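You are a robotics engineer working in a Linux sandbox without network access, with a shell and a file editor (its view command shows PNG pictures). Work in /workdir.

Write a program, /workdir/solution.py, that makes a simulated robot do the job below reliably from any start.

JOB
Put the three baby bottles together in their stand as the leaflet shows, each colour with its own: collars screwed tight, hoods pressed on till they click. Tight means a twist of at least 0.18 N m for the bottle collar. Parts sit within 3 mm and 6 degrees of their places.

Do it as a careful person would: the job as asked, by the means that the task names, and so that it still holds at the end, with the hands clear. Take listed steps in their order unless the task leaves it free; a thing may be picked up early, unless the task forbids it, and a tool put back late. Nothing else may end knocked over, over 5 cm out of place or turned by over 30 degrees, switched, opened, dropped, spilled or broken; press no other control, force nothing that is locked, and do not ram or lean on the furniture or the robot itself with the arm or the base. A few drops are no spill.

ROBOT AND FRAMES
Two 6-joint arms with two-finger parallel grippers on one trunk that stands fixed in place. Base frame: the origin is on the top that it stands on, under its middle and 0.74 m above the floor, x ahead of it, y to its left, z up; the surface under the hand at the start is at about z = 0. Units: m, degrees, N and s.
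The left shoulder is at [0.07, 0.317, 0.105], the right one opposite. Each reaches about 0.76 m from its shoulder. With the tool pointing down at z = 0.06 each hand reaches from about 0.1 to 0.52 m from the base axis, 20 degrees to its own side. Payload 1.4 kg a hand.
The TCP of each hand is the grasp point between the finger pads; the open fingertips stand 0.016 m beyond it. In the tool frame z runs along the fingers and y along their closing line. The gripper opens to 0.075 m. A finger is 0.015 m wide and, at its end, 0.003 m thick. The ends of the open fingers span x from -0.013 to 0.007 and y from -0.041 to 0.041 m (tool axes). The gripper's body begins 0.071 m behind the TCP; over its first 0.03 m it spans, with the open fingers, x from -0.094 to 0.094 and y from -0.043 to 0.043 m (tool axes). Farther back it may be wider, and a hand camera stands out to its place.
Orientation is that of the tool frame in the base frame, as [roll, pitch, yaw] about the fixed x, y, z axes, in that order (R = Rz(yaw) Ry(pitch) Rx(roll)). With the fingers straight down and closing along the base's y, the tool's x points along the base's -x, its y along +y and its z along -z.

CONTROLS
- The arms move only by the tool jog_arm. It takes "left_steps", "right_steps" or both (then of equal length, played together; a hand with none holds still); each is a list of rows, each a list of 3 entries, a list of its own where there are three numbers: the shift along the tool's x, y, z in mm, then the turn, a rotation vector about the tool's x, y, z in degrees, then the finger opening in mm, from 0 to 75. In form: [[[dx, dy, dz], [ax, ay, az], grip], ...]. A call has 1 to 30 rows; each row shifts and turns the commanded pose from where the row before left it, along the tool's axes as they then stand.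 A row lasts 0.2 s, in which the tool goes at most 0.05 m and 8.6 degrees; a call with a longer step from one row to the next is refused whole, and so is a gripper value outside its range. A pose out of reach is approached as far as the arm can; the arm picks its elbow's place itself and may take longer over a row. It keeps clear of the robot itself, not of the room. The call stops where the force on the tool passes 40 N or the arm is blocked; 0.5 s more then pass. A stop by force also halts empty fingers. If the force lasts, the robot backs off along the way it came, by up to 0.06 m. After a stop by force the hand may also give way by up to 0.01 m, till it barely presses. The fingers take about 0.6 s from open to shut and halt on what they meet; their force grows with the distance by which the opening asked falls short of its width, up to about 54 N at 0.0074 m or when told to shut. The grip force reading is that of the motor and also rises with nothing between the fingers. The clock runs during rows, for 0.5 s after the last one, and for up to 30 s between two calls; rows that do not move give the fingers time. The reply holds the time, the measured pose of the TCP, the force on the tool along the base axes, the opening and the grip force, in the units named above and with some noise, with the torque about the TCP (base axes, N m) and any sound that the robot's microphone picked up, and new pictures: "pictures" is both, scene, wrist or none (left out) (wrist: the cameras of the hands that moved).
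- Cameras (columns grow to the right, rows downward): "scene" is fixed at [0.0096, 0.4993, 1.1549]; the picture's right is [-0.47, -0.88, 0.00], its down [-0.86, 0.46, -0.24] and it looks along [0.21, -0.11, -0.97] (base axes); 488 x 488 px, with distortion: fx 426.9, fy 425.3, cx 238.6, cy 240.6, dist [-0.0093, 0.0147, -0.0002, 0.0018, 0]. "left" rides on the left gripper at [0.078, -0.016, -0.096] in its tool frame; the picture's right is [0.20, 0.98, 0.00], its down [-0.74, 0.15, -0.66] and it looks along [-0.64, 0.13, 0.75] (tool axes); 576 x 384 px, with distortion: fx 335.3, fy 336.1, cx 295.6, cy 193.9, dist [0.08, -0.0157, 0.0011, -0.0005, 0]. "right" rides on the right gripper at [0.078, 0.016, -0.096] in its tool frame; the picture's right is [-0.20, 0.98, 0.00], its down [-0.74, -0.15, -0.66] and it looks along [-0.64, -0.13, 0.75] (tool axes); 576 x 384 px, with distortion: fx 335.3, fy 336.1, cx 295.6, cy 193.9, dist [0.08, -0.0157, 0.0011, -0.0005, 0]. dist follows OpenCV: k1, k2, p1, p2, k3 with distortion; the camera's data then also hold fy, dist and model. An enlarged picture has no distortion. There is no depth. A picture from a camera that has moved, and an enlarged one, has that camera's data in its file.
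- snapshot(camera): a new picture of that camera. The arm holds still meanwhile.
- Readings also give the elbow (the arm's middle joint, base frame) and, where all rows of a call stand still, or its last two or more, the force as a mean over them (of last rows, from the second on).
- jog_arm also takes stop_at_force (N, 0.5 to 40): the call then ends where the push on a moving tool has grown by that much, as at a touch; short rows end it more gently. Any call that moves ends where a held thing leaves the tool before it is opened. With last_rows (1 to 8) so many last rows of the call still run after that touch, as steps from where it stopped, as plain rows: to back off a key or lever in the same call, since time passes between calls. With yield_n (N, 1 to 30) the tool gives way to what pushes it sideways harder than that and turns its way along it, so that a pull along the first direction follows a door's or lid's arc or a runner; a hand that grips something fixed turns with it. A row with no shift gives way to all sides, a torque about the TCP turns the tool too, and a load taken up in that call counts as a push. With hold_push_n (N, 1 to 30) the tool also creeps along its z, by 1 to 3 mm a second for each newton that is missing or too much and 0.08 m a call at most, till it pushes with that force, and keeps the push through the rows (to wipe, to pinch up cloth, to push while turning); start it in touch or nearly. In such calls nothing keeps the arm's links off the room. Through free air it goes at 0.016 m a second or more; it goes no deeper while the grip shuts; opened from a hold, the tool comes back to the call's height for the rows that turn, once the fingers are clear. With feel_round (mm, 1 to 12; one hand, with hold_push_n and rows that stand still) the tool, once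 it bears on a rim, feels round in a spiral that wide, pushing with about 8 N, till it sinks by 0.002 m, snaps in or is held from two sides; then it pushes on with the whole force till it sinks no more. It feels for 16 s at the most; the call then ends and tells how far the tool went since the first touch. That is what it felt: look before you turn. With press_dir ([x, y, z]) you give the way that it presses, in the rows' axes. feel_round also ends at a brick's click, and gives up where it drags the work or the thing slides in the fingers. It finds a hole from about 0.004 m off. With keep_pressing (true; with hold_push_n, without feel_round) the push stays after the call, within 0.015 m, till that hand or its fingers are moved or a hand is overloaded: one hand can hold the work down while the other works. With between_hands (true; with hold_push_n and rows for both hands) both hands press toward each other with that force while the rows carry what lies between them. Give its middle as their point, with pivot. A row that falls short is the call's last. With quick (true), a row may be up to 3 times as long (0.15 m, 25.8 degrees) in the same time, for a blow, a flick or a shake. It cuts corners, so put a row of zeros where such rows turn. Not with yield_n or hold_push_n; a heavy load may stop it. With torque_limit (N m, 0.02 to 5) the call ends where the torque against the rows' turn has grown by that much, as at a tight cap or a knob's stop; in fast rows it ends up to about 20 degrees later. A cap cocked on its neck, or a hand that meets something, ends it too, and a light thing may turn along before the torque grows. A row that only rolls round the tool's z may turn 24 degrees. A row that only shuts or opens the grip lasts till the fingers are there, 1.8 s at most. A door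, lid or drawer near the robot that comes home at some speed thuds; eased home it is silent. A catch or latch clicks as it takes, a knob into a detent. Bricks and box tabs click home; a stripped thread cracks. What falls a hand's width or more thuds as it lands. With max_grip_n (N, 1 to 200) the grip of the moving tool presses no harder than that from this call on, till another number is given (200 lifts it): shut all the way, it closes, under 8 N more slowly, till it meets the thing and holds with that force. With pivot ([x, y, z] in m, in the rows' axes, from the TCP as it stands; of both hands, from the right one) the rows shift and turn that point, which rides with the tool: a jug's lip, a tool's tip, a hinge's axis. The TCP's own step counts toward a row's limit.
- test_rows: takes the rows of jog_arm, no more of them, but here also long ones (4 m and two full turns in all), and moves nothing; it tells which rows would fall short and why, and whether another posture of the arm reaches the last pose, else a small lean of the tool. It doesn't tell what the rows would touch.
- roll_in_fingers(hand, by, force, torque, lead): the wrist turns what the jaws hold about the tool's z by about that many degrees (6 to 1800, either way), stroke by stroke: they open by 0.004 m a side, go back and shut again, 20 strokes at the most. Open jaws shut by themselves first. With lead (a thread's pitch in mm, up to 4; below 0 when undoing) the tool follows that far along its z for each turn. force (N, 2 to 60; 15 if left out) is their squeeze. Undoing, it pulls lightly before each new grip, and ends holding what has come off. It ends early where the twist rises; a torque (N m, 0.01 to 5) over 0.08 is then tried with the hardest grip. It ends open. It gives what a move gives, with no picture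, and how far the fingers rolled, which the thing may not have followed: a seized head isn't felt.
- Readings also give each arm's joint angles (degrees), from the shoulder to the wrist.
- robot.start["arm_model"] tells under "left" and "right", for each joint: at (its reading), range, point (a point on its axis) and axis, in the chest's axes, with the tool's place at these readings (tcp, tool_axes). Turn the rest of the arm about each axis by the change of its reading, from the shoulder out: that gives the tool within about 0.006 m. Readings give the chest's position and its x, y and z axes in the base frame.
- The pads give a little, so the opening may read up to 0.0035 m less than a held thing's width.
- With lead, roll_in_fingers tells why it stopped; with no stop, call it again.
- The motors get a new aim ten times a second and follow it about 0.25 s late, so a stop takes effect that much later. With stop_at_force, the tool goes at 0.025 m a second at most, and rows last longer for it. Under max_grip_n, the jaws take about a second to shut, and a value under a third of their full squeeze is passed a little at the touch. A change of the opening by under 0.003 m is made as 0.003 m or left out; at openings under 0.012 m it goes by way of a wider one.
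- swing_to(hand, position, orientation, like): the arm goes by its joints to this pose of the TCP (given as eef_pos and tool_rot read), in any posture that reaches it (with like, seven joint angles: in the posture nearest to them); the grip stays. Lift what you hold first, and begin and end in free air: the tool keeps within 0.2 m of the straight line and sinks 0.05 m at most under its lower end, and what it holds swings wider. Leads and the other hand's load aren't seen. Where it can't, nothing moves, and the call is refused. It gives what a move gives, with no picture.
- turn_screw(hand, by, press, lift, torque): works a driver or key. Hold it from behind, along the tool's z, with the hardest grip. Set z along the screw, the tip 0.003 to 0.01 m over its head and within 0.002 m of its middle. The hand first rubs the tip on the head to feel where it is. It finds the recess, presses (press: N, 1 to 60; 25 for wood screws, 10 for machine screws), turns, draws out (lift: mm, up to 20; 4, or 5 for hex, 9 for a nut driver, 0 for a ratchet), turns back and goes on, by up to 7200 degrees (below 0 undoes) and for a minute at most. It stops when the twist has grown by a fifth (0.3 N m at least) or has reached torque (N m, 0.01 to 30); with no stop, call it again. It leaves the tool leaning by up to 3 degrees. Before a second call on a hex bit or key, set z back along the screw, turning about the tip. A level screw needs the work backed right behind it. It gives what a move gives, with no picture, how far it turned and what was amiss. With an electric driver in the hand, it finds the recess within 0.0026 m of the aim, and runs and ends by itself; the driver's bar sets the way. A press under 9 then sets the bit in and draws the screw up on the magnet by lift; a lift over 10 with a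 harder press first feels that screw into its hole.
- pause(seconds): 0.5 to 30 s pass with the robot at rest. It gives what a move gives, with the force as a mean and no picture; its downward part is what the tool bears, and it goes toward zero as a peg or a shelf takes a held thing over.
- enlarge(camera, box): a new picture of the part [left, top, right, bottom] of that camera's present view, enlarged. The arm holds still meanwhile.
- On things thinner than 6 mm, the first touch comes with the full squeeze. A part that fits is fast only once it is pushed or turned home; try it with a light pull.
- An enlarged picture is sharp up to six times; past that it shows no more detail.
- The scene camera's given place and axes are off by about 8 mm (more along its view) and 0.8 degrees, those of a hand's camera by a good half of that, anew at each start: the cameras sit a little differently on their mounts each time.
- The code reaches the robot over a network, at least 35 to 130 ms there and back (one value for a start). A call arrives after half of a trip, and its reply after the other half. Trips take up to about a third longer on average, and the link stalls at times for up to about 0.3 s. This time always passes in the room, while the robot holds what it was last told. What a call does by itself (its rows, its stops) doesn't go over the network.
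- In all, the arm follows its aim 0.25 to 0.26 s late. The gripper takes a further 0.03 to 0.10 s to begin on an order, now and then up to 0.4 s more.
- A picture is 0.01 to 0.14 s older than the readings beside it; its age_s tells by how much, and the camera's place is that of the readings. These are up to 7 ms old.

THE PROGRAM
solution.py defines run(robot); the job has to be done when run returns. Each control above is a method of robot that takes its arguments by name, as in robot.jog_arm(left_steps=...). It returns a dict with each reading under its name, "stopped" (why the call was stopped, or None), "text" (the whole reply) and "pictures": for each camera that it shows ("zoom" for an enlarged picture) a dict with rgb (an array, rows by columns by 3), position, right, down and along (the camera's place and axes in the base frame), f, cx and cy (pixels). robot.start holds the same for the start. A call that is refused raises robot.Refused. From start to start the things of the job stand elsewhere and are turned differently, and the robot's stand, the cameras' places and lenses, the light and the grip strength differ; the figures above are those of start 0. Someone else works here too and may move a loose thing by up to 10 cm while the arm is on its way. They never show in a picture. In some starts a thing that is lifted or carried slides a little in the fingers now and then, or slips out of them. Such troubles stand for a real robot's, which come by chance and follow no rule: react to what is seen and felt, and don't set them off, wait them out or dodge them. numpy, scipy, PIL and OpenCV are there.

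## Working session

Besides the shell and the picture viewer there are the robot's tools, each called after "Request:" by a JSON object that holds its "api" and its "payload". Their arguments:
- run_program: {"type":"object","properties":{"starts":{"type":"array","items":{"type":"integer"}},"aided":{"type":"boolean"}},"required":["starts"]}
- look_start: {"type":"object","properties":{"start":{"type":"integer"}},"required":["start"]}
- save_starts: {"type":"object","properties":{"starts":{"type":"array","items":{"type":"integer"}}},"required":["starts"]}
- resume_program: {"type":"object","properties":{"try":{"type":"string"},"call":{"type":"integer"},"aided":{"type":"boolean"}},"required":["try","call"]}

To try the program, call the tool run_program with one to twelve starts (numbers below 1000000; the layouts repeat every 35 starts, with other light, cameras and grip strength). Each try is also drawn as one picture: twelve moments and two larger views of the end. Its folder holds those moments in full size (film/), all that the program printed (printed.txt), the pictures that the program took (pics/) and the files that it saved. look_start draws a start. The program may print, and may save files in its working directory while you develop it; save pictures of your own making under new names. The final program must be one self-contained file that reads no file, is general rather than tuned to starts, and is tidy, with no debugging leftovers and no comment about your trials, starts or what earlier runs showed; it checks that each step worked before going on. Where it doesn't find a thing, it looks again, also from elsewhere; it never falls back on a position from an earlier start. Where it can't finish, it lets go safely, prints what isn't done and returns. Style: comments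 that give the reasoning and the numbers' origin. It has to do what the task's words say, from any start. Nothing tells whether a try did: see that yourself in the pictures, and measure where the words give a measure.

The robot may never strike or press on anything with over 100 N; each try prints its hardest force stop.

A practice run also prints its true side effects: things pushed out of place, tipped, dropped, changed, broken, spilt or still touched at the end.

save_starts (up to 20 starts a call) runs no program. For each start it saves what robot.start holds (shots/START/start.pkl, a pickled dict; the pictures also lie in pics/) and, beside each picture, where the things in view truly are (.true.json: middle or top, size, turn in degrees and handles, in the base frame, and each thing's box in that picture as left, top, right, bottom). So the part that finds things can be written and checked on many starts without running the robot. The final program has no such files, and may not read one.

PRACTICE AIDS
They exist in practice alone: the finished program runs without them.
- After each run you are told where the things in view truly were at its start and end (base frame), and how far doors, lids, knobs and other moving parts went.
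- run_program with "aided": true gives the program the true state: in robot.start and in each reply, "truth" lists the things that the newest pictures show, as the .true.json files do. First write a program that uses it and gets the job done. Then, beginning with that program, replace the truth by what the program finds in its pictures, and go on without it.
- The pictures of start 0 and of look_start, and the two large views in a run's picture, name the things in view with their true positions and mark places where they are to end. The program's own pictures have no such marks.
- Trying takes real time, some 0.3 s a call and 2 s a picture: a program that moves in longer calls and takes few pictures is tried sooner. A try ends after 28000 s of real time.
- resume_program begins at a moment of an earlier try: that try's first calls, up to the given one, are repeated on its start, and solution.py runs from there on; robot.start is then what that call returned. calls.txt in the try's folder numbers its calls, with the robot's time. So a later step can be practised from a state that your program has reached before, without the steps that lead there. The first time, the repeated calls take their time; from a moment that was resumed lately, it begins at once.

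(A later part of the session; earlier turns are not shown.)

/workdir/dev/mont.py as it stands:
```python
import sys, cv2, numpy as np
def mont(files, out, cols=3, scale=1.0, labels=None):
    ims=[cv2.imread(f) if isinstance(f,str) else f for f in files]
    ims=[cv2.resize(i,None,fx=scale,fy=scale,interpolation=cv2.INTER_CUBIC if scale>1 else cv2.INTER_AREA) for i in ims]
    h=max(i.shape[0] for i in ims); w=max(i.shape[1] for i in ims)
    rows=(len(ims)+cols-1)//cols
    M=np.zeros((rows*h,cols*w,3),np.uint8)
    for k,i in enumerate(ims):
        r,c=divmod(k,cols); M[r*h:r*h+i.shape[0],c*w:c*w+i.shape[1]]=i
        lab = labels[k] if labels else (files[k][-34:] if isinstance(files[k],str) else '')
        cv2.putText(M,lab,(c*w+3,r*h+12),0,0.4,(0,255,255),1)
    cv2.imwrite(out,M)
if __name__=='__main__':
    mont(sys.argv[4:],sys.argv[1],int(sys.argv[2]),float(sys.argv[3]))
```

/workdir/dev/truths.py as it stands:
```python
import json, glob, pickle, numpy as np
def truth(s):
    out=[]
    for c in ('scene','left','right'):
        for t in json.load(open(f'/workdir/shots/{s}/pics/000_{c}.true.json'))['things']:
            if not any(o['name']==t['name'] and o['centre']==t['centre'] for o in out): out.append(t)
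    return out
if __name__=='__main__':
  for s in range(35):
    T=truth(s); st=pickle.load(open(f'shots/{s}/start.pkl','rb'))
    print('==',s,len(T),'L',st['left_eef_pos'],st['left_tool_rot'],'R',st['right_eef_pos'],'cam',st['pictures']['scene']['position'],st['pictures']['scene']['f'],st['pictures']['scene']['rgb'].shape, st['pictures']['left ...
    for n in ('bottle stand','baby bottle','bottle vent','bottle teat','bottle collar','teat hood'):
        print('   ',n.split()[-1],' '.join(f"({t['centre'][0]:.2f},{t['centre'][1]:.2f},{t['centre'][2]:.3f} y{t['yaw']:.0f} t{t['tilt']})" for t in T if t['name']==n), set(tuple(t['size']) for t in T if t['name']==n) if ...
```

```bash
cd /workdir; ls runs; cat runs/*start1/printed.txt | cut -c1-900 | grep -v '^left\|^chest'
```

```text
003_start0
004_start1
/workdir/runs/004_start1 ['.link', 'solution.py', 'printed.txt', 'pics'] 2
import ok
['Refused', 'start']
-- call 0.57
time_s: 0.8
right_eef_pos: [0.3993, -0.2974, 0.1302]
right_tool_rot: [179.7, 0.4, 179.4]
right_ft_force: [-0.7, 0.6, -0.1]
right_mean force: [-0.21, 0.15, 0.07]
right_ft_torque: [-0.01, 0.02, -0.01]
right_opening: 0.0751
right_gripper_force: 0.0
right_joint angles: [0.2, 24.8, 0.0, 73.0, 81.8, 89.7, 0.7]
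right_elbow: [0.1911, -0.2999, 0.3449]
right joints allow a turn about the tool's z of: [120.0, -120.0]
-- call 4.16
time_s: 7.4
right_eef_pos: [0.3993, -0.2974, 0.1302]
right_tool_rot: [179.7, 0.4, 179.4]
right_ft_force: [0.0, 0.6, -1.0]
right_mean force: [-0.14, 0.15, 0.02]
right_ft_torque: [0.02, -0.01, -0.01]
right_opening: 0.0751
right_gripper_force: 0.0
right_joint angles: [0.2, 24.8, 0.0, 73.0, 81.8, 89.7, 0.7]
right_elbow: [0.1911, -0.2999, 0.3449]
right joints allow a turn about the tool's z of: [120.0, -120.0]
-- call 0.75
time_s: 8.2
right_eef_pos: [0.3959, -0.2976, 0.1197]
right_tool_rot: [179.7, -0.5, 179.4]
right_ft_force: [3.7, 0.4, 1.5]
right_ft_torque: [-0.04, 0.01, -0.01]
right_opening: 0.0751
right_gripper_force: 0.0
right_joint angles: [0.2, 24.7, 0.0, 75.6, 80.2, 89.7, 0.7]
right_elbow: [0.1899, -0.3, 0.3452]
right joints allow a turn about the tool's z of: [120.0, -120.0]
-- call 0.56
time_s: 8.9
right_eef_pos: [0.3978, -0.2978, 0.1188]
right_tool_rot: [179.7, -0.1, 179.4]
right_ft_force: [1.9, 0.1, 1.1]
right_ft_torque: [0.03, -0.01, -0.02]
right_opening: 0.0751
right_gripper_force: 0.1
right_joint angles: [0.1, 24.7, 0.0, 75.7, 79.6, 89.7, 0.7]
right_elbow: [0.1899, -0.3, 0.3452]
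right joints allow a turn about the tool's z of: [120.0, -120.0]
-- call 0.56
time_s: 9.7
right_eef_pos: [0.3983, -0.2978, 0.1181]
right_tool_rot: [179.7, -0.1, 179.4]
right_ft_force: [3.0, 0.3, 0.9]
right_ft_torque: [0.01, 0.03, 0.01]
right_opening: 0.0751
right_gripper_force: 0.1
right_joint angles: [0.1, 24.7, 0.0, 76.0, 79.3, 89.7, 0.7]
right_elbow: [0.1899, -0.3, 0.3452]
right joints allow a turn about the tool's z of: [120.0, -120.0]
-- call 0.56
time_s: 10.5
right_eef_pos: [0.4009, -0.2977, 0.1277]
right_tool_rot: [179.7, 0.8, 179.4]
right_ft_force: [0.0, 0.2, -1.1]
right_ft_torque: [-0.02, -0.04, -0.01]
right_opening: 0.0751
right_gripper_force: 0.1
right_joint angles: [0.2, 24.8, 0.0, 73.6, 80.9, 89.7, 0.7]
right_elbow: [0.1911, -0.3001, 0.345]
right joints allow a turn about the tool's z of: [120.0, -120.0]
-- call 2.26
time_s: 12.9
right_eef_pos: [0.3936, -0.2966, 0.1266]
right_tool_rot: [179.7, 43.4, 179.7]
right_ft_force: [2.5, -0.9, 1.5]
right_ft_torque: [0.03, 0.03, 0.04]
right_opening: 0.0751
right_gripper_force: 0.1
right_joint angles: [0.6, -15.4, 0.0, 125.5, 26.5, 90.3, 0.7]
right_elbow: [0.0101, -0.301, 0.3601]
right joints allow a turn about the tool's z of: [120.0, -120.0]
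dict_keys(['stopped', 'text', 'time_s', 'left_eef_pos', 'left_tool_rot', 'left_ft_force', 'left_ft_torque', 'left_opening', 'left_gripper_force', 'left_joint angles', 'left_elbow', 'right_eef_pos', 'right_tool_rot', 'right_ft_force', 'right_ft_torque', 'right_opening', 'right_gripper_force', 'right_joint angles', 'right_elbow', "right joints allow a turn about the tool's z of", 'chest position', 'chest axes', 'truth', 'pictures']) [{'name': 'bottle stand', 'centre': [0.311, -0.221, 0.016], 'size': [0.27, 0.09, 0.031], 'yaw': -153.0, 'tilt': 0, 'foot_top_z': [0.0, 0.031]}, {'name': 'baby bottle', 'centre': [0.315, 0.039, 0.063], 'size': [0.052, 0.052, 0.11], 'yaw': -84.0, 'tilt': 0, 'foot_top_z': [0.008, 0.118]}, {'name': 'bottle teat', 'centre': [0.202, 0.136, 0.023], 'size': [0.037, 0.037, 0.037], 'yaw': 79.0, 'tilt': 18, 'foot_top_z': [-0.001, 0.048]}, {'name': 'baby bottle', 'centre':
-- call 0.52
taken
-- call 0.51
taken
-- call 0.43
1.94 times; it has an f, cx and cy of its own
-- call 0.12
every row is in reach
-- call 5.99
time_s: 23.9
right_eef_pos: [0.3967, -0.2968, 0.1292]
right_tool_rot: [179.7, 44.7, 179.7]
right_ft_force: [1.7, -0.4, 0.9]
right_mean force: [1.62, -0.36, 0.71]
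right_ft_torque: [-0.03, 0.06, 0.01]
right_opening: 0.0751
right_gripper_force: 0.0
right_joint angles: [0.6, -15.7, 0.0, 126.0, 25.1, 90.4, 0.7]
right_elbow: [0.0079, -0.3012, 0.3592]
0.0830390453338623
```

View /workdir/runs/004_start1/film.png

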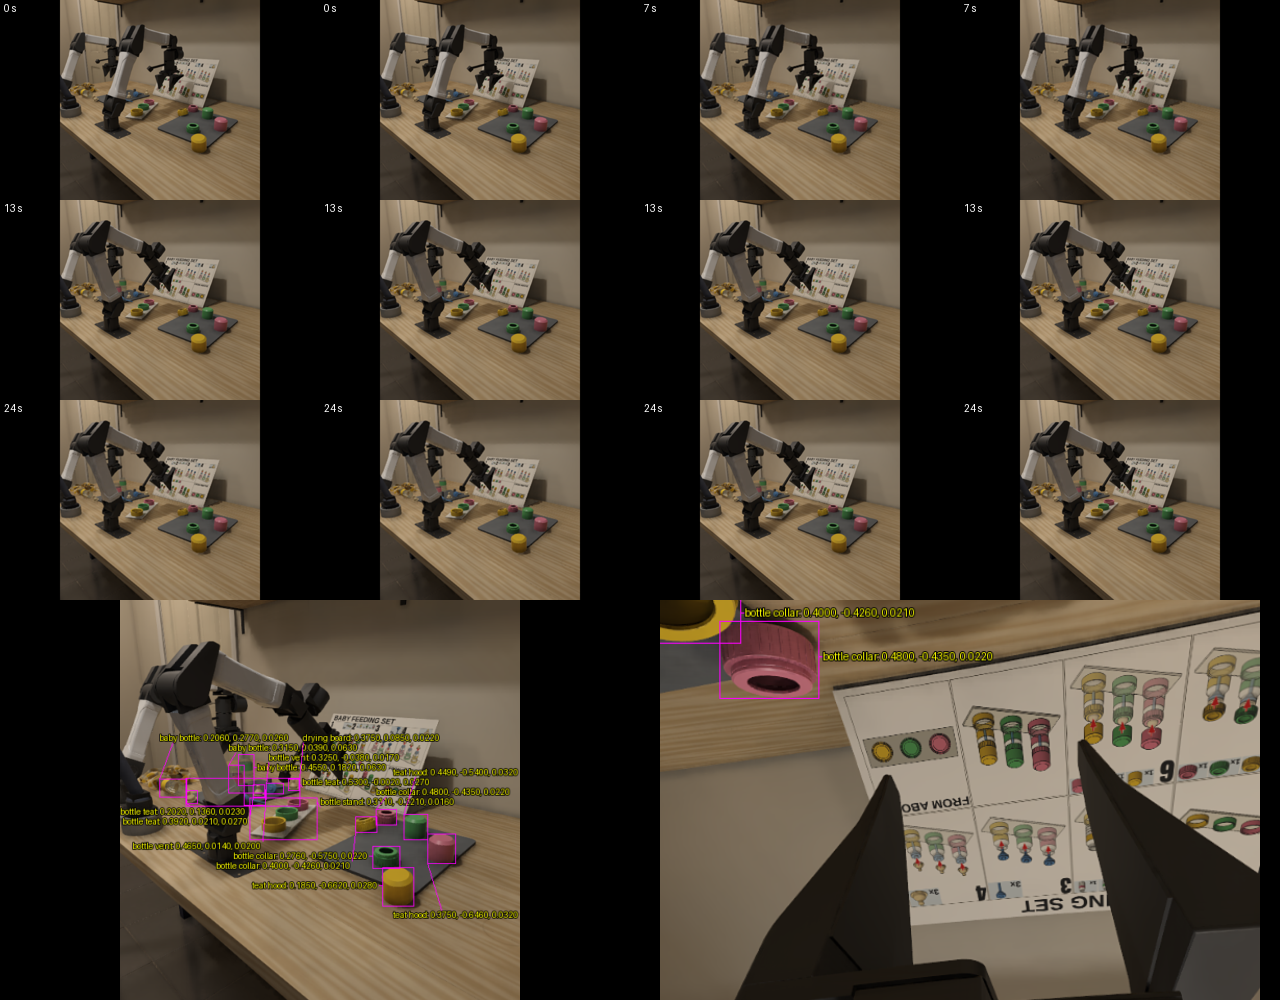

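```bash
cd /workdir; ls runs/004_start1/pics runs/004_start1/film; python3 dev/mont.py v/a.png 3 1 runs/004_start1/pics/*.png
```

```text
runs/004_start1/film:
00_0s.png
01_0s.png
02_7s.png
03_7s.png
04_13s.png
05_13s.png
06_13s.png
07_13s.png
08_24s.png
09_24s.png
10_24s.png
11_24s.png

runs/004_start1/pics:
000_left.json
000_left.png
000_right.json
000_right.png
000_scene.json
000_scene.png
008_right.json
008_right.png
008_scene.json
008_scene.png
009_right.json
009_right.png
010_scene.json
010_scene.png
011_zoom.json
011_zoom.png
```

View /workdir/v/a.png

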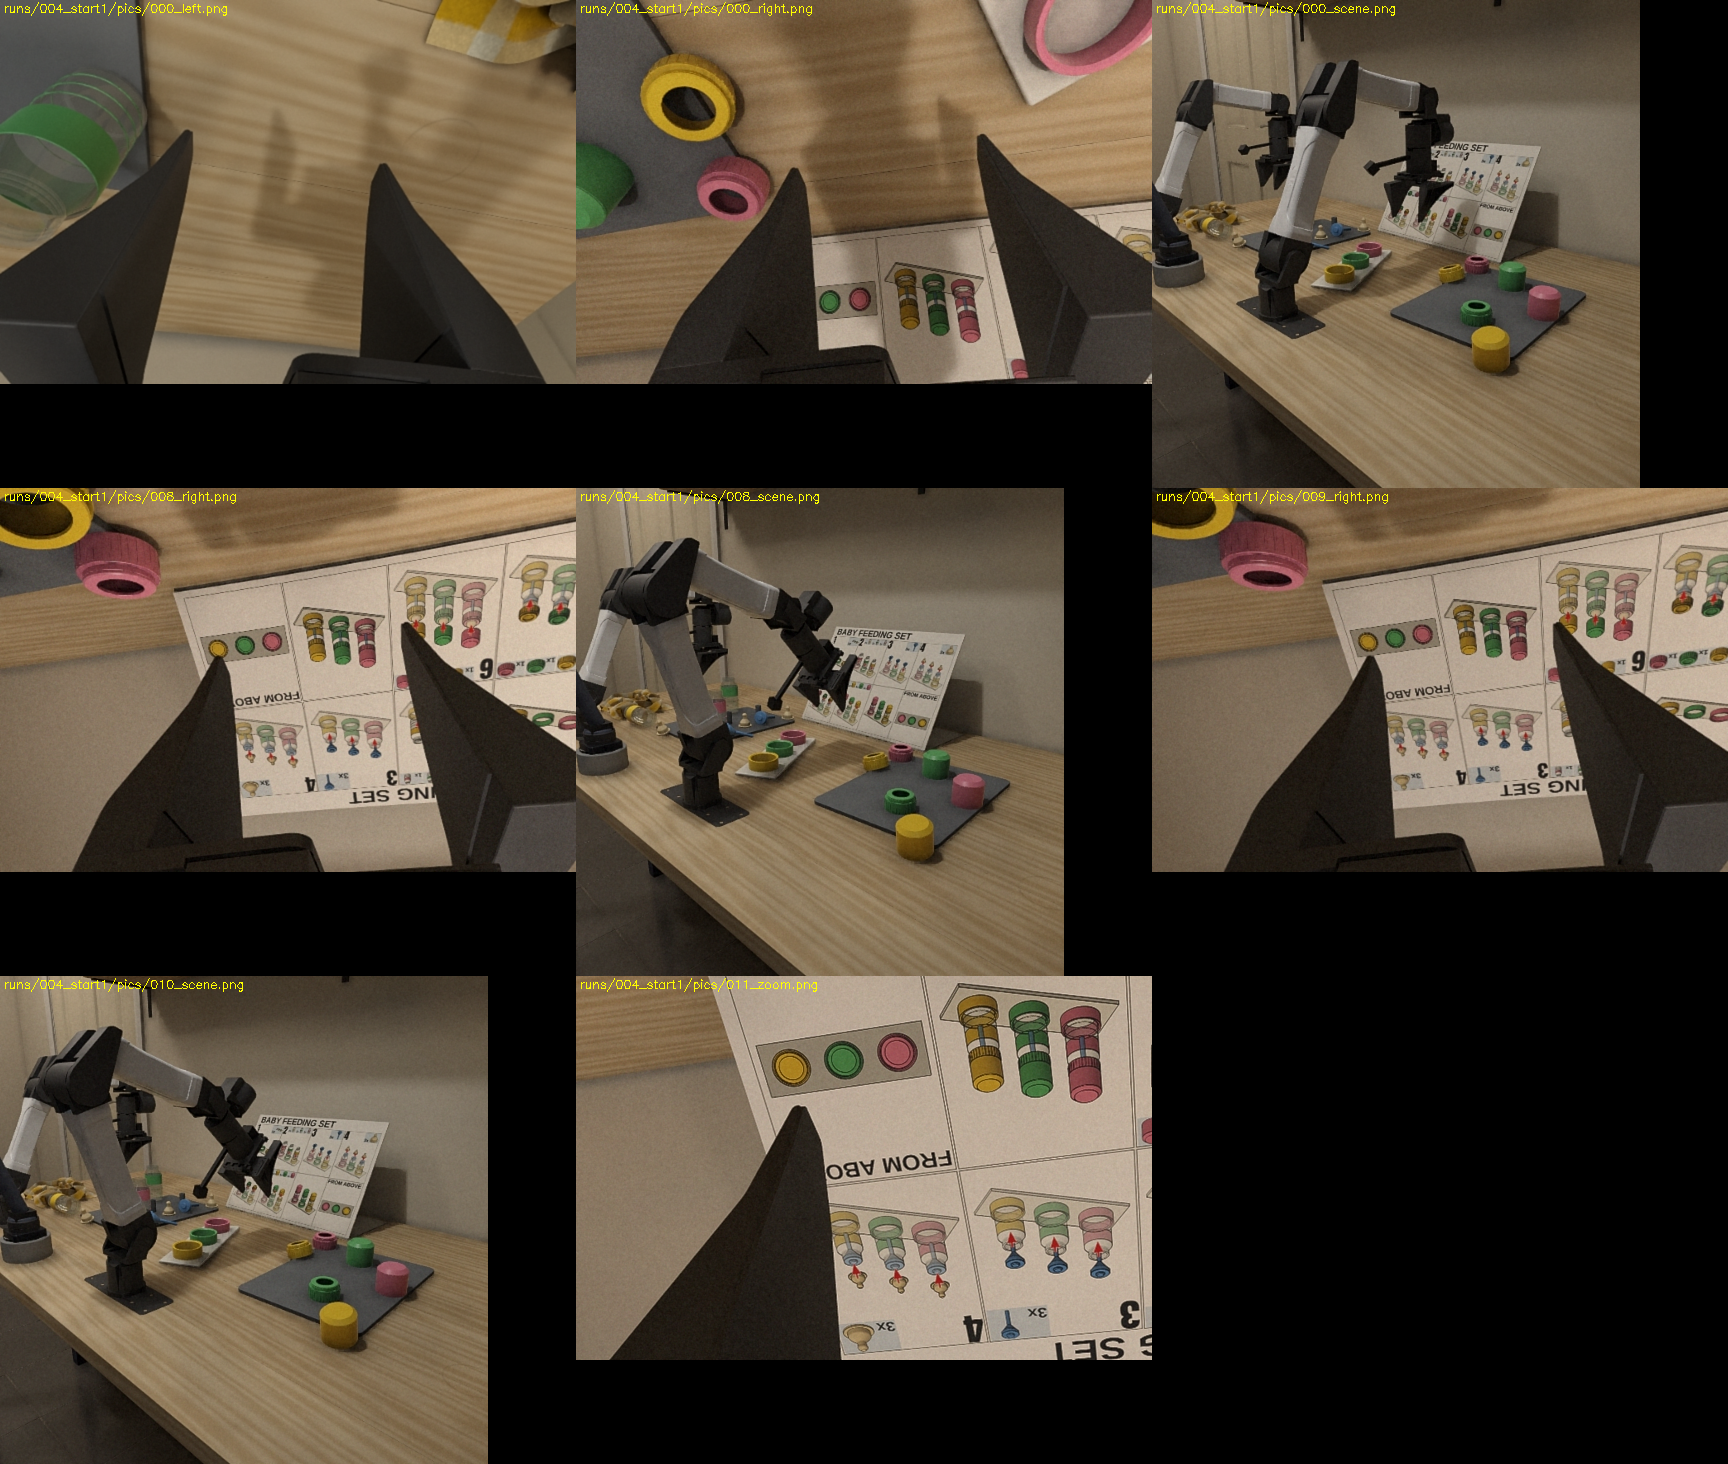

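```bash
cd /workdir
cat > dev/kin0.py <<'E'
import numpy as np, pickle
from scipy.spatial.transform import Rotation as Rot
from scipy.optimize import least_squares
def canon(side,j):
    q=np.array([j[0],j[1],j[3],j[4],j[5]-90,j[6]],float)
    if side=='left': q*= [-1,1,1,1,-1,-1]
    return np.radians(q)
def fk(side,q,p):
    L1,L2,off,d4,tx,tz,r0,ty=p
    a=q[1];b=q[1]+q[2]-off;th=q[1]+q[2]+q[3]
    r=r0+L1*np.sin(a)+L2*np.sin(b)+d4*np.sin(th); z=.105+L1*np.cos(a)+L2*np.cos(b)+d4*np.cos(th)
    R=Rot.from_euler('ZYX',[q[0],th,q[4]]).as_matrix()@Rot.from_euler('z',q[5]).as_matrix()
    W=np.array([.06+r*np.cos(q[0]),(.3 if side=='left' else -.3)+r*np.sin(q[0]),z])
    return W+R@[tx,ty,tz],R
D=[]
for s in range(35):
    st=pickle.load(open(f'/workdir/shots/{s}/start.pkl','rb'))
    for side in('left','right'):
        m=st['arm_model'][side]; D.append((side,canon(side,m['at']),np.array(m['tcp'])+[0,0,.105],np.array(m['tool_axes']),np.array(m['point'])))
        P=np.array(m['point'])
    if s<3:
      for side in('left','right'):
        m=st['arm_model'][side];P=np.array(m['point']);A=np.array(m['axis']);q=canon(side,m['at'])
        L1=np.linalg.norm(P[3]-P[1]);L2=np.linalg.norm(P[4]-P[3])
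        b=np.arccos((P[4]-P[3])[2]/L2)
        W=P[5]+A[5]*((P[6]-P[5])@A[5])
        R=np.array(m['tool_axes']).T
        pic=st['pictures'][side]
        Rt=Rot.from_euler('xyz',st[side+'_tool_rot'],degrees=True).as_matrix()
        print(L1,L2,np.degrees(q[1]+q[2]-b),np.linalg.norm(W-P[4]),R.T@(np.array(m['tcp'])-W), np.abs(fk(side,q,[.264,.252,.24,.074,.044,.1667,.02,0])[1]-R).max())
        print('   cam',Rt.T@(pic['position']-st[side+'_eef_pos']),(Rt.T@np.array([pic['right'],pic['down'],pic['along']]).T).T.round(3).tolist(),pic['f'],pic['fy'],pic['cx'],pic['cy'],pic['dist'])
E
python3 dev/kin0.py
```

```text
0.26406629849338975 0.2522246221129095 13.74444598373184 0.07396246029366357 [4.40399603e-02 4.02975945e-05 1.66326720e-01] 0.00012820800498352
   cam [ 0.07757492 -0.01692979 -0.09473433] [[0.202, 0.979, -0.0], [-0.738, 0.152, -0.657], [-0.644, 0.133, 0.754]] 335.3 336.1 295.6 193.9 [ 0.08   -0.0157  0.0011 -0.0005  0.    ]
0.2640212491448368 0.2522302321292989 13.769312050144165 0.07399468216241088 [ 4.40381125e-02 -1.63867298e-05  1.66306543e-01] 6.389892662103398e-05
   cam [ 0.07942708  0.01537649 -0.0964122 ] [[-0.203, 0.979, -0.001], [-0.738, -0.154, -0.657], [-0.644, -0.132, 0.754]] 335.3 336.1 295.6 193.9 [ 0.08   -0.0157  0.0011 -0.0005  0.    ]
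0.26407023686890574 0.25221566168658127 13.748414263185694 0.07396634796222029 [4.39713065e-02 6.46460422e-05 1.66361684e-01] 0.00017322872524772135
   cam [ 0.0784558  -0.01711054 -0.09483289] [[0.203, 0.979, -0.001], [-0.738, 0.152, -0.657], [-0.643, 0.134, 0.754]] 335.3 336.1 295.6 193.9 [ 0.08   -0.0157  0.0011 -0.0005  0.    ]
0.26397895749472156 0.25227625730535963 13.764003294602807 0.07397819955455062 [ 4.40079914e-02 -5.16969129e-05  1.66334439e-01] 6.434817180464483e-05
   cam [ 0.07890641  0.01727394 -0.0966641 ] [[-0.202, 0.979, -0.001], [-0.738, -0.153, -0.657], [-0.643, -0.132, 0.754]] 335.3 336.1 295.6 193.9 [ 0.08   -0.0157  0.0011 -0.0005  0.    ]
0.26400804911971903 0.25230796658052634 13.759080648798827 0.07401451390727776 [4.39278568e-02 4.19318532e-05 1.66245610e-01] 0.00012631509684040733
   cam [ 0.07839015 -0.01706841 -0.09413269] [[0.203, 0.979, 0.0], [-0.738, 0.153, -0.657], [-0.644, 0.133, 0.754]] 335.3 336.1 295.6 193.9 [ 0.08   -0.0157  0.0011 -0.0005  0.    ]
0.26398600341684786 0.2523077089587237 13.771758168971536 0.07402640648304555 [ 4.39712266e-02 -1.09119157e-05  1.66231786e-01] 0.00012131080491591638
   cam [ 0.07970273  0.01694098 -0.09655505] [[-0.203, 0.979, -0.001], [-0.739, -0.154, -0.656], [-0.643, -0.133, 0.755]] 335.3 336.1 295.6 193.9 [ 0.08   -0.0157  0.0011 -0.0005  0.    ]
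```

```bash
cd /workdir; cat > dev/t.py <<'E'
import numpy as np, pickle
from scipy.spatial.transform import Rotation as Rot
for side in('left','right'):
  X=[]
  for s in range(35):
    st=pickle.load(open(f'/workdir/shots/{s}/start.pkl','rb'))
    pic=st['pictures'][side]
    Rt=Rot.from_euler('xyz',st[side+'_tool_rot'],degrees=True).as_matrix()
    X.append(np.r_[1000*Rt.T@(pic['position']-st[side+'_eef_pos']),Rot.from_matrix(Rt.T@np.array([pic['right'],pic['down'],pic['along']]).T).as_rotvec(degrees=True),pic['f'],pic['cx'],pic['cy'],pic['dist'][0]])
  X=np.array(X);print(X.mean(0).round(2),X.std(0).round(2))
E
python3 dev/t.py; python3 dev/mont.py v/a.png 4 0.7 shots/{2,3,4,5,6,7,8,9,10,11,12,13,14,15,16,17}/pics/000_left.png
```

```text
[ 7.829e+01 -1.615e+01 -9.462e+01 -3.436e+01 -2.796e+01  7.471e+01
  3.353e+02  2.956e+02  1.939e+02  8.000e-02] [0.65 0.68 0.27 0.06 0.06 0.07 0.   0.   0.   0.  ]
[ 7.824e+01  1.623e+01 -9.636e+01 -2.953e+01 -3.623e+01  9.683e+01
  3.353e+02  2.956e+02  1.939e+02  8.000e-02] [1.27 0.93 0.54 0.07 0.05 0.07 0.   0.   0.   0.  ]
```

View /workdir/v/a.png

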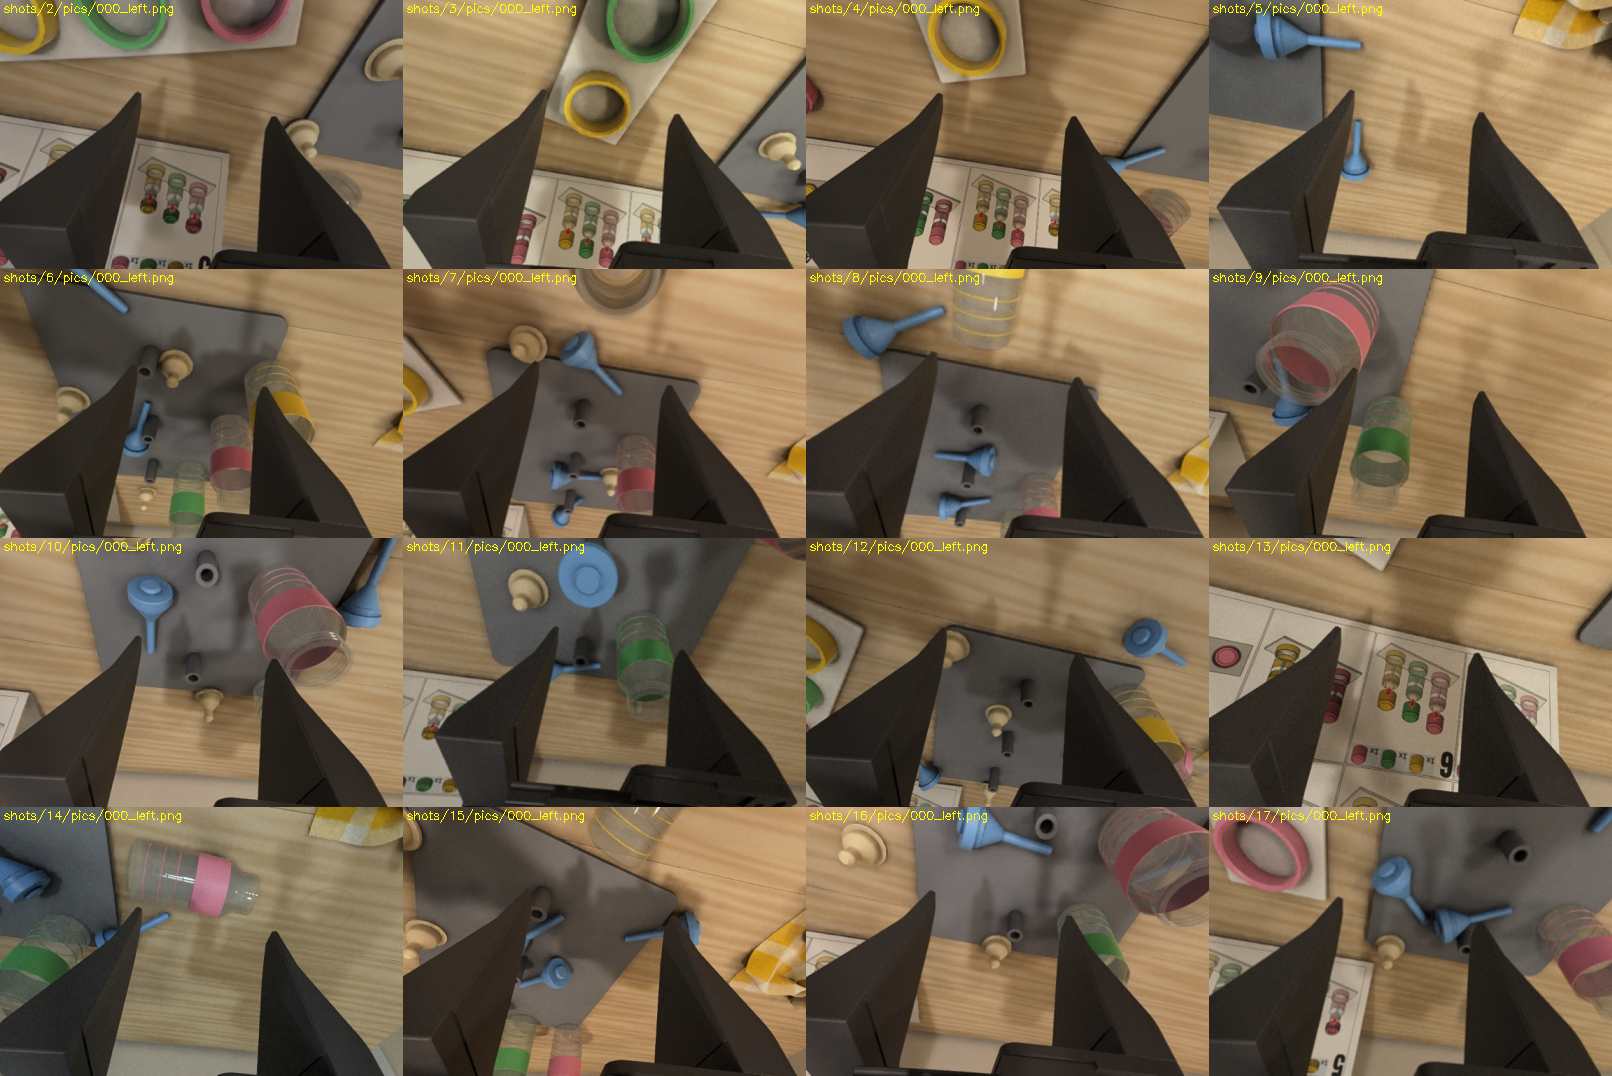

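```bash
cd /workdir; cat > dev/base.py <<'E'
import numpy as np, pickle, time, cv2
from scipy.spatial.transform import Rotation as Rot
rad=np.radians; deg=np.degrees
L1,L2,BEND,D4,R0,Z0=.264,.25226,rad(13.76),.074,.02,.105
TCP=np.array([.044,0,.1663])
BASE={'left':np.array([.06,.3,0]),'right':np.array([.06,-.3,0])}
LO={'right':rad([-148,-88,2,-88,-88,-118]),'left':rad([-173,-88,2,-88,-88,-118])}
HI={'right':rad([173,118,175,88,88,118]),'left':rad([148,118,175,88,88,118])}
def canon(side,j):
    q=np.array([j[0],j[1],j[3],j[4],j[5]-90,j[6]],float)
    if side=='left': q*= [-1,1,1,1,-1,-1]
    return rad(q)
def rx(a): c,s=np.cos(a),np.sin(a); return np.array([[1,0,0],[0,c,-s],[0,s,c]])
def ry(a): c,s=np.cos(a),np.sin(a); return np.array([[c,0,s],[0,1,0],[-s,0,c]])
def rz(a): c,s=np.cos(a),np.sin(a); return np.array([[c,-s,0],[s,c,0],[0,0,1]])
def fk(side,q):
    a=q[1];b=q[1]+q[2]-BEND;th=q[1]+q[2]+q[3]
    r=R0+L1*np.sin(a)+L2*np.sin(b)+D4*np.sin(th); z=Z0+L1*np.cos(a)+L2*np.cos(b)+D4*np.cos(th)
    R=rz(q[0])@ry(th)@rx(q[4])@rz(q[5])
    return BASE[side]+[r*np.cos(q[0]),r*np.sin(q[0]),z]+R@TCP,R
def ik(side,p,R):
    W=p-R@TCP-BASE[side]; f=np.arctan2(W[1],W[0]); M=rz(-f)@R
    q5=-np.arcsin(np.clip(M[1,2],-1,1)); th=np.arctan2(M[0,2],M[2,2])%(2*np.pi); q6=np.arctan2(M[1,0],M[1,1])
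    r=np.hypot(W[0],W[1])-R0-D4*np.sin(th); z=W[2]-Z0-D4*np.cos(th)
    c=(r*r+z*z-L1*L1-L2*L2)/(2*L1*L2)
    if abs(c)>1: return None
    e=np.arccos(c); q2=np.arctan2(r,z)-np.arctan2(L2*np.sin(e),L1+L2*c)
    q=np.array([f,q2,e+BEND,th-q2-e-BEND,q5,q6])
    if (q<LO[side]).any() or (q>HI[side]).any(): return None
    return q
def tool(az,tilt,roll=0):
    "tool leaning outward along azimuth az by tilt from straight down (deg)"
    return rz(rad(az))@ry(np.pi-rad(tilt))@rz(rad(roll))
def rv(R): return Rot.from_matrix(R).as_rotvec()
def ex(v): return Rot.from_rotvec(v).as_matrix()
class Log:
    def __init__(s,robot): s.robot=robot; s.start=robot.start; s.Refused=robot.Refused; s.n=0; s.f=open('log.pkl','wb'); s.put('start',{},robot.start); s.last=dict(robot.start)
    def put(s,name,k,r):
        d={a:b for a,b in r.items() if a!='pictures'}
        d['pictures']={c:{a:b for a,b in p.items() if a!='rgb'} for c,p in (r.get('pictures') or {}).items()}
        pickle.dump((s.n,name,k,d),s.f); s.f.flush()
    def __getattr__(s,name):
        def f(**k):
            s.n+=1; r=getattr(s.robot,name)(**k); s.put(name,k,r); s.last.update(r); return r
        return f
def load(run):
    out=[]; f=open(f'{run}/log.pkl','rb')
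    while True:
        try: out.append(pickle.load(f))
        except EOFError: return out
class Arm:
    def __init__(s,robot,side): s.r=robot; s.side=side; s.grip=75; s.sync()
    def pose(s): return np.array(s.r.last[s.side+'_eef_pos']),Rot.from_euler('xyz',s.r.last[s.side+'_tool_rot'],degrees=True).as_matrix()
    def q(s): return canon(s.side,s.r.last[s.side+'_joint angles'])
    def sync(s): s.p,s.R=s.pose()
    def play(s,poses,still=0,**k):
        rows=[]
        for p,R in poses:
            rows.append([(1000*s.R.T@(p-s.p)).tolist(),deg(rv(s.R.T@R)).tolist(),s.grip]); s.p,s.R=p,R
        rows+=[[[0,0,0],[0,0,0],s.grip]]*still
        for i in range(0,len(rows),30):
            r=s.r.jog_arm(**{s.side+'_steps':rows[i:i+30]},**k)
            if r['stopped']: print('STOP',r['stopped']); s.sync(); break
        return r
    def line(s,p,R=None,step=.03,ang=7,**k):
        R=s.R if R is None else R; p=np.array(p,float); w=rv(s.R.T@R)
        n=int(max(np.linalg.norm(p-s.p)/step,deg(np.linalg.norm(w))/ang))+1
        return s.play([(s.p+(p-s.p)*t,s.R@ex(w*t)) for t in np.arange(1,n+1)/n],**k)
    def joints(s,q,**k):
        q0=ik(s.side,s.p,s.R)
        if q0 is None: q0=s.q()
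        n=1
        while True:
            P=[fk(s.side,q0+(q-q0)*t) for t in np.arange(n+1)/n]
            if all(np.linalg.norm(a[0]-b[0])<.04 and deg(np.linalg.norm(rv(a[1].T@b[1])))<7.5 for a,b in zip(P,P[1:])): break
            n+=1
        return s.play(P[1:],**k)
    def err(s):
        p,R=s.pose(); return (1000*(p-s.p)).round(1),deg(rv(R@s.R.T)).round(2)
CAM={'left':(np.array([.078,-.016,-.096]),np.array([[0.203, 0.979, 0.0], [-0.738, 0.153, -0.657], [-0.644, 0.133, 0.754]]).T),
     'right':(np.array([.078,.016,-.096]),np.array([[-0.203, 0.979, 0.0], [-0.738, -0.153, -0.657], [-0.644, -0.133, 0.754]]).T)}
def proj(pic,X):
    v=(np.atleast_2d(X)-pic['position'])@np.array([pic['right'],pic['down'],pic['along']]).T
    x=v[:,:2]/v[:,2:]
    if 'dist' in pic:
        r2=(x*x).sum(1,keepdims=True); x=x*(1+pic['dist'][0]*r2+pic['dist'][1]*r2*r2)
    return x*pic['f']+[pic['cx'],pic['cy']]
E
cat > solution.py <<'E'
import sys; sys.path.insert(0,'/workdir/dev')
from base import *
def run(robot):
    r=Log(robot)
    A={s:Arm(r,s) for s in('left','right')}
    rng=np.random.default_rng(0)
    for side,a in A.items():
        a.line(a.p+[-.02,0,.03],tool(0,25))
        tgt={'left':np.array([.38,.1,0]),'right':np.array([.36,-.42,0])}[side]
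        n=0
        while n<22:
            q=rng.uniform(rad([-70,-60,40,-60,-60,-115]),rad([70,50,140,85,60,115]))
            p,R=fk(side,q); c=p+R@CAM[side][0]; C=R@CAM[side][1]
            if min(p[2],c[2])<.19 or c[2]>.42 or p[0]>.46 or min(p[0],c[0])<.14: continue
            if side=='left' and p[1]<-.05 or side=='right' and p[1]>-.15: continue
            d=C@[0,-.2,1]; 
            if d[2]>-.5: continue
            h=c-d*c[2]/d[2]
            if np.linalg.norm(h-tgt)>.07: continue
            q0=a.q(); P=[fk(side,q0+(q-q0)*t) for t in np.linspace(.1,1,10)]
            if min(min(x[0][2],(x[0]+x[1]@CAM[side][0])[2]) for x in P)<.165 or max(x[0][0] for x in P)>.48: continue
            n+=1
            a.joints(q); e=[a.err()]
            for k in range(3): r.pause(seconds=.6); e.append(a.err())
            print(side,deg(q).round(),*e, (1000*(fk(side,a.q())[0]-a.pose()[0])).round(1))
            r.snapshot(camera=side)
        a.joints(rad([40 if side=='left' else -40,-20,100,40,0,0]))
E
```

```text
(no output)
```

Request:
{"api": "run_program", "payload": {"starts": [1], "aided": true}}

```text
start 1: the program ran to its end; ended at 323 s after 230 calls; force stops 0; side effects: none; picture: runs/005_start1/film.png
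truly, at the start (base frame, m): bottle stand middle [0.311, -0.221, 0.016], turned -153.0 degrees; bottle teat middle [0.202, 0.136, 0.023], turned 79.0 degrees; baby bottle middle [0.455, 0.182, 0.063], turned 14.0 degrees; bottle vent middle [0.325, -0.038, 0.017], turned -119.0 degrees; bottle teat middle [0.392, 0.021, 0.027], turned 151.0 degrees; baby bottle middle [0.206, 0.277, 0.026], turned 4.0 degrees; bottle vent middle [0.465, 0.014, 0.02], turned -56.0 degrees; bottle teat middle [0.53, -0.002, 0.027], turned -52.0 degrees; bottle collar middle [0.48, -0.435, 0.022], turned -71.0 degrees; teat hood middle [0.375, -0.646, 0.032], turned 25.0 degrees; bottle collar middle [0.276, -0.575, 0.022], turned 8.0 degrees; teat hood middle [0.449, -0.54, 0.032], turned 101.0 degrees; bottle collar middle [0.4, -0.426, 0.021], turned -10.0 degrees; teat hood middle [0.185, -0.662, 0.028], turned 166.0 degrees; drying board middle [0.375, 0.085, 0.022], turned -90.0 degrees; yellow towel middle [0.284, 0.496, 0.015], its own corners [[0.179, 0.369, 0.001], [0.37, 0.378, 0.002], [0.381, 0.619, 0.001], [0.188, 0.613, 0.001]], 33% lying open
truly, at the end (base frame, m): bottle stand middle [0.311, -0.221, 0.016], turned -153.0 degrees; baby bottle middle [0.315, 0.039, 0.063], turned -84.0 degrees; bottle vent middle [0.245, -0.053, 0.017], turned 168.0 degrees; bottle teat middle [0.202, 0.136, 0.023], turned 79.0 degrees; baby bottle middle [0.455, 0.182, 0.063], turned 14.0 degrees; bottle vent middle [0.325, -0.038, 0.017], turned -119.0 degrees; bottle teat middle [0.392, 0.021, 0.027], turned 151.0 degrees; baby bottle middle [0.206, 0.277, 0.026], turned 4.0 degrees; bottle vent middle [0.465, 0.014, 0.02], turned -56.0 degrees; bottle teat middle [0.53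, -0.002, 0.027], turned -52.0 degrees; bottle collar middle [0.48, -0.435, 0.022], turned -71.0 degrees; teat hood middle [0.375, -0.646, 0.032], turned 25.0 degrees; bottle collar middle [0.276, -0.575, 0.022], turned 8.0 degrees; teat hood middle [0.449, -0.54, 0.032], turned 101.0 degrees; bottle collar middle [0.4, -0.426, 0.021], turned -10.0 degrees; teat hood middle [0.185, -0.662, 0.028], turned 166.0 degrees
, -3. ]), array([ 0.52,  1.85, -1.27])) (array([-1.1,  0.5, -1.3]), array([ 0.19,  0.62, -0.65])) (array([-1.1,  0.5, -1.3]), array([ 0.19,  0.62, -0.65])) (array([-1.1,  0.6, -1.4]), array([ 0.19,  0.62, -0.65])) [-0.1 -0.1 -0.3]
right [-48. -34. 129.  58. -40.  70.] (array([-3. , -0.1, -2.5]), array([ 1.15,  1.51, -1.43])) (array([-2.3, -0.3, -1.8]), array([ 0.53,  0.96, -0.8 ])) (array([-2.2, -0.3, -1.8]), array([ 0.53,  0.96, -0.8 ])) (array([-2.2, -0.3, -1.7]), array([ 0.53,  0.96, -0.8 ])) [0.2 0.  0.1]
right [-32.   0.  94.  82. -21.  95.] (array([3.5, 0.6, 2.4]), array([-0.29, -2.05,  1.37])) (array([1. , 0.9, 1.2]), array([-0.1 , -0.71,  0.76])) (array([1.1, 0.9, 1.2]), array([-0.1 , -0.71,  0.76])) (array([1.1, 0.9, 1.3]), array([-0.1 , -0.71,  0.76])) [-0.1  0.2  0.2]
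right [-48. -49. 114.  83. -34.  50.] (array([ 1.7, -3.5,  1.3]), array([ 0.23,  0.48, -1.52])) (array([ 1. , -2.8,  0.9]), array([-0.37,  0.27, -0.83])) (array([ 1. , -2.8,  0.8]), array([-0.37,  0.37, -0.82])) (array([ 0.9, -2.7,  0.8]), array([-0.37,  0.37, -0.82])) [ 0.2 -0.1 -0.1]
right [-20. -39. 117.  66. -16.  91.] (array([-3.8,  3.8,  0.4]), array([0.03, 0.38, 2.13])) (array([-1.7,  1.2,  0.6]), array([0.23, 0.34, 0.73])) (array([-1.7,  1.2,  0.6]), array([0.23, 0.34, 0.73])) (array([-1.7,  1.2,  0.6]), array([0.23, 0.34, 0.73])) [ 0.3 -0.1 -0. ]
right [ 17. -35. 106.  81.  12. 111.] (array([2.1, 6.2, 3.7]), array([ 1.47, -0.84,  2.28])) (array([0.9, 1.2, 1.4]), array([ 0.14, -0.11,  0.59])) (array([0.9, 1.2, 1.5]), array([ 0.14, -0.11,  0.59])) (array([0.9, 1.2, 1.6]), array([ 0.14, -0.11,  0.59])) [-0.2 -0.  -0.4]
right [ 16. -22. 121.  74.  47. -91.] (array([-2.3,  0.9, -1.4]), array([ 1.26, -0.49, -1.08])) (array([-1.5,  0.7, -1.5]), array([ 0.7 ,  0.42, -0.29])) (array([-1.5,  0.7, -1.5]), array([ 0.7 ,  0.42, -0.29])) (array([-1.6,  0.7, -1.6]), array([ 0.7 ,  0.42, -0.29])) [-0.  -0.   0.1]
right [  22.    1.  107.   81.   53. -108.] (array([-0.9,  0.4, -2. ]), array([ 1.54, -1.1 , -0.79])) (array([-0.9, -0.1, -1.8]), array([ 1.06, -0.42, -0.48])) (array([-0.9,  0. , -1.8]), array([ 1.  , -0.38, -0.55])) (array([-0.8,  0. , -1.7]), array([ 1.  , -0.38, -0.45])) [-0.1  0.2 -0.2]
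right [  11.  -19.  109.   80.   35. -100.] (array([ 1.7, -1.3,  2.6]), array([-1.42,  0.53,  0.55])) (array([ 0.6, -0.4,  1.8]), array([-0.54,  0.36,  0.46])) (array([ 0.5, -0.4,  1.8]), array([-0.54,  0.36,  0.46])) (array([ 0.5, -0.4,  1.7]), array([-0.54,  0.36,  0.46])) [-0.1 -0.  -0.1]
```

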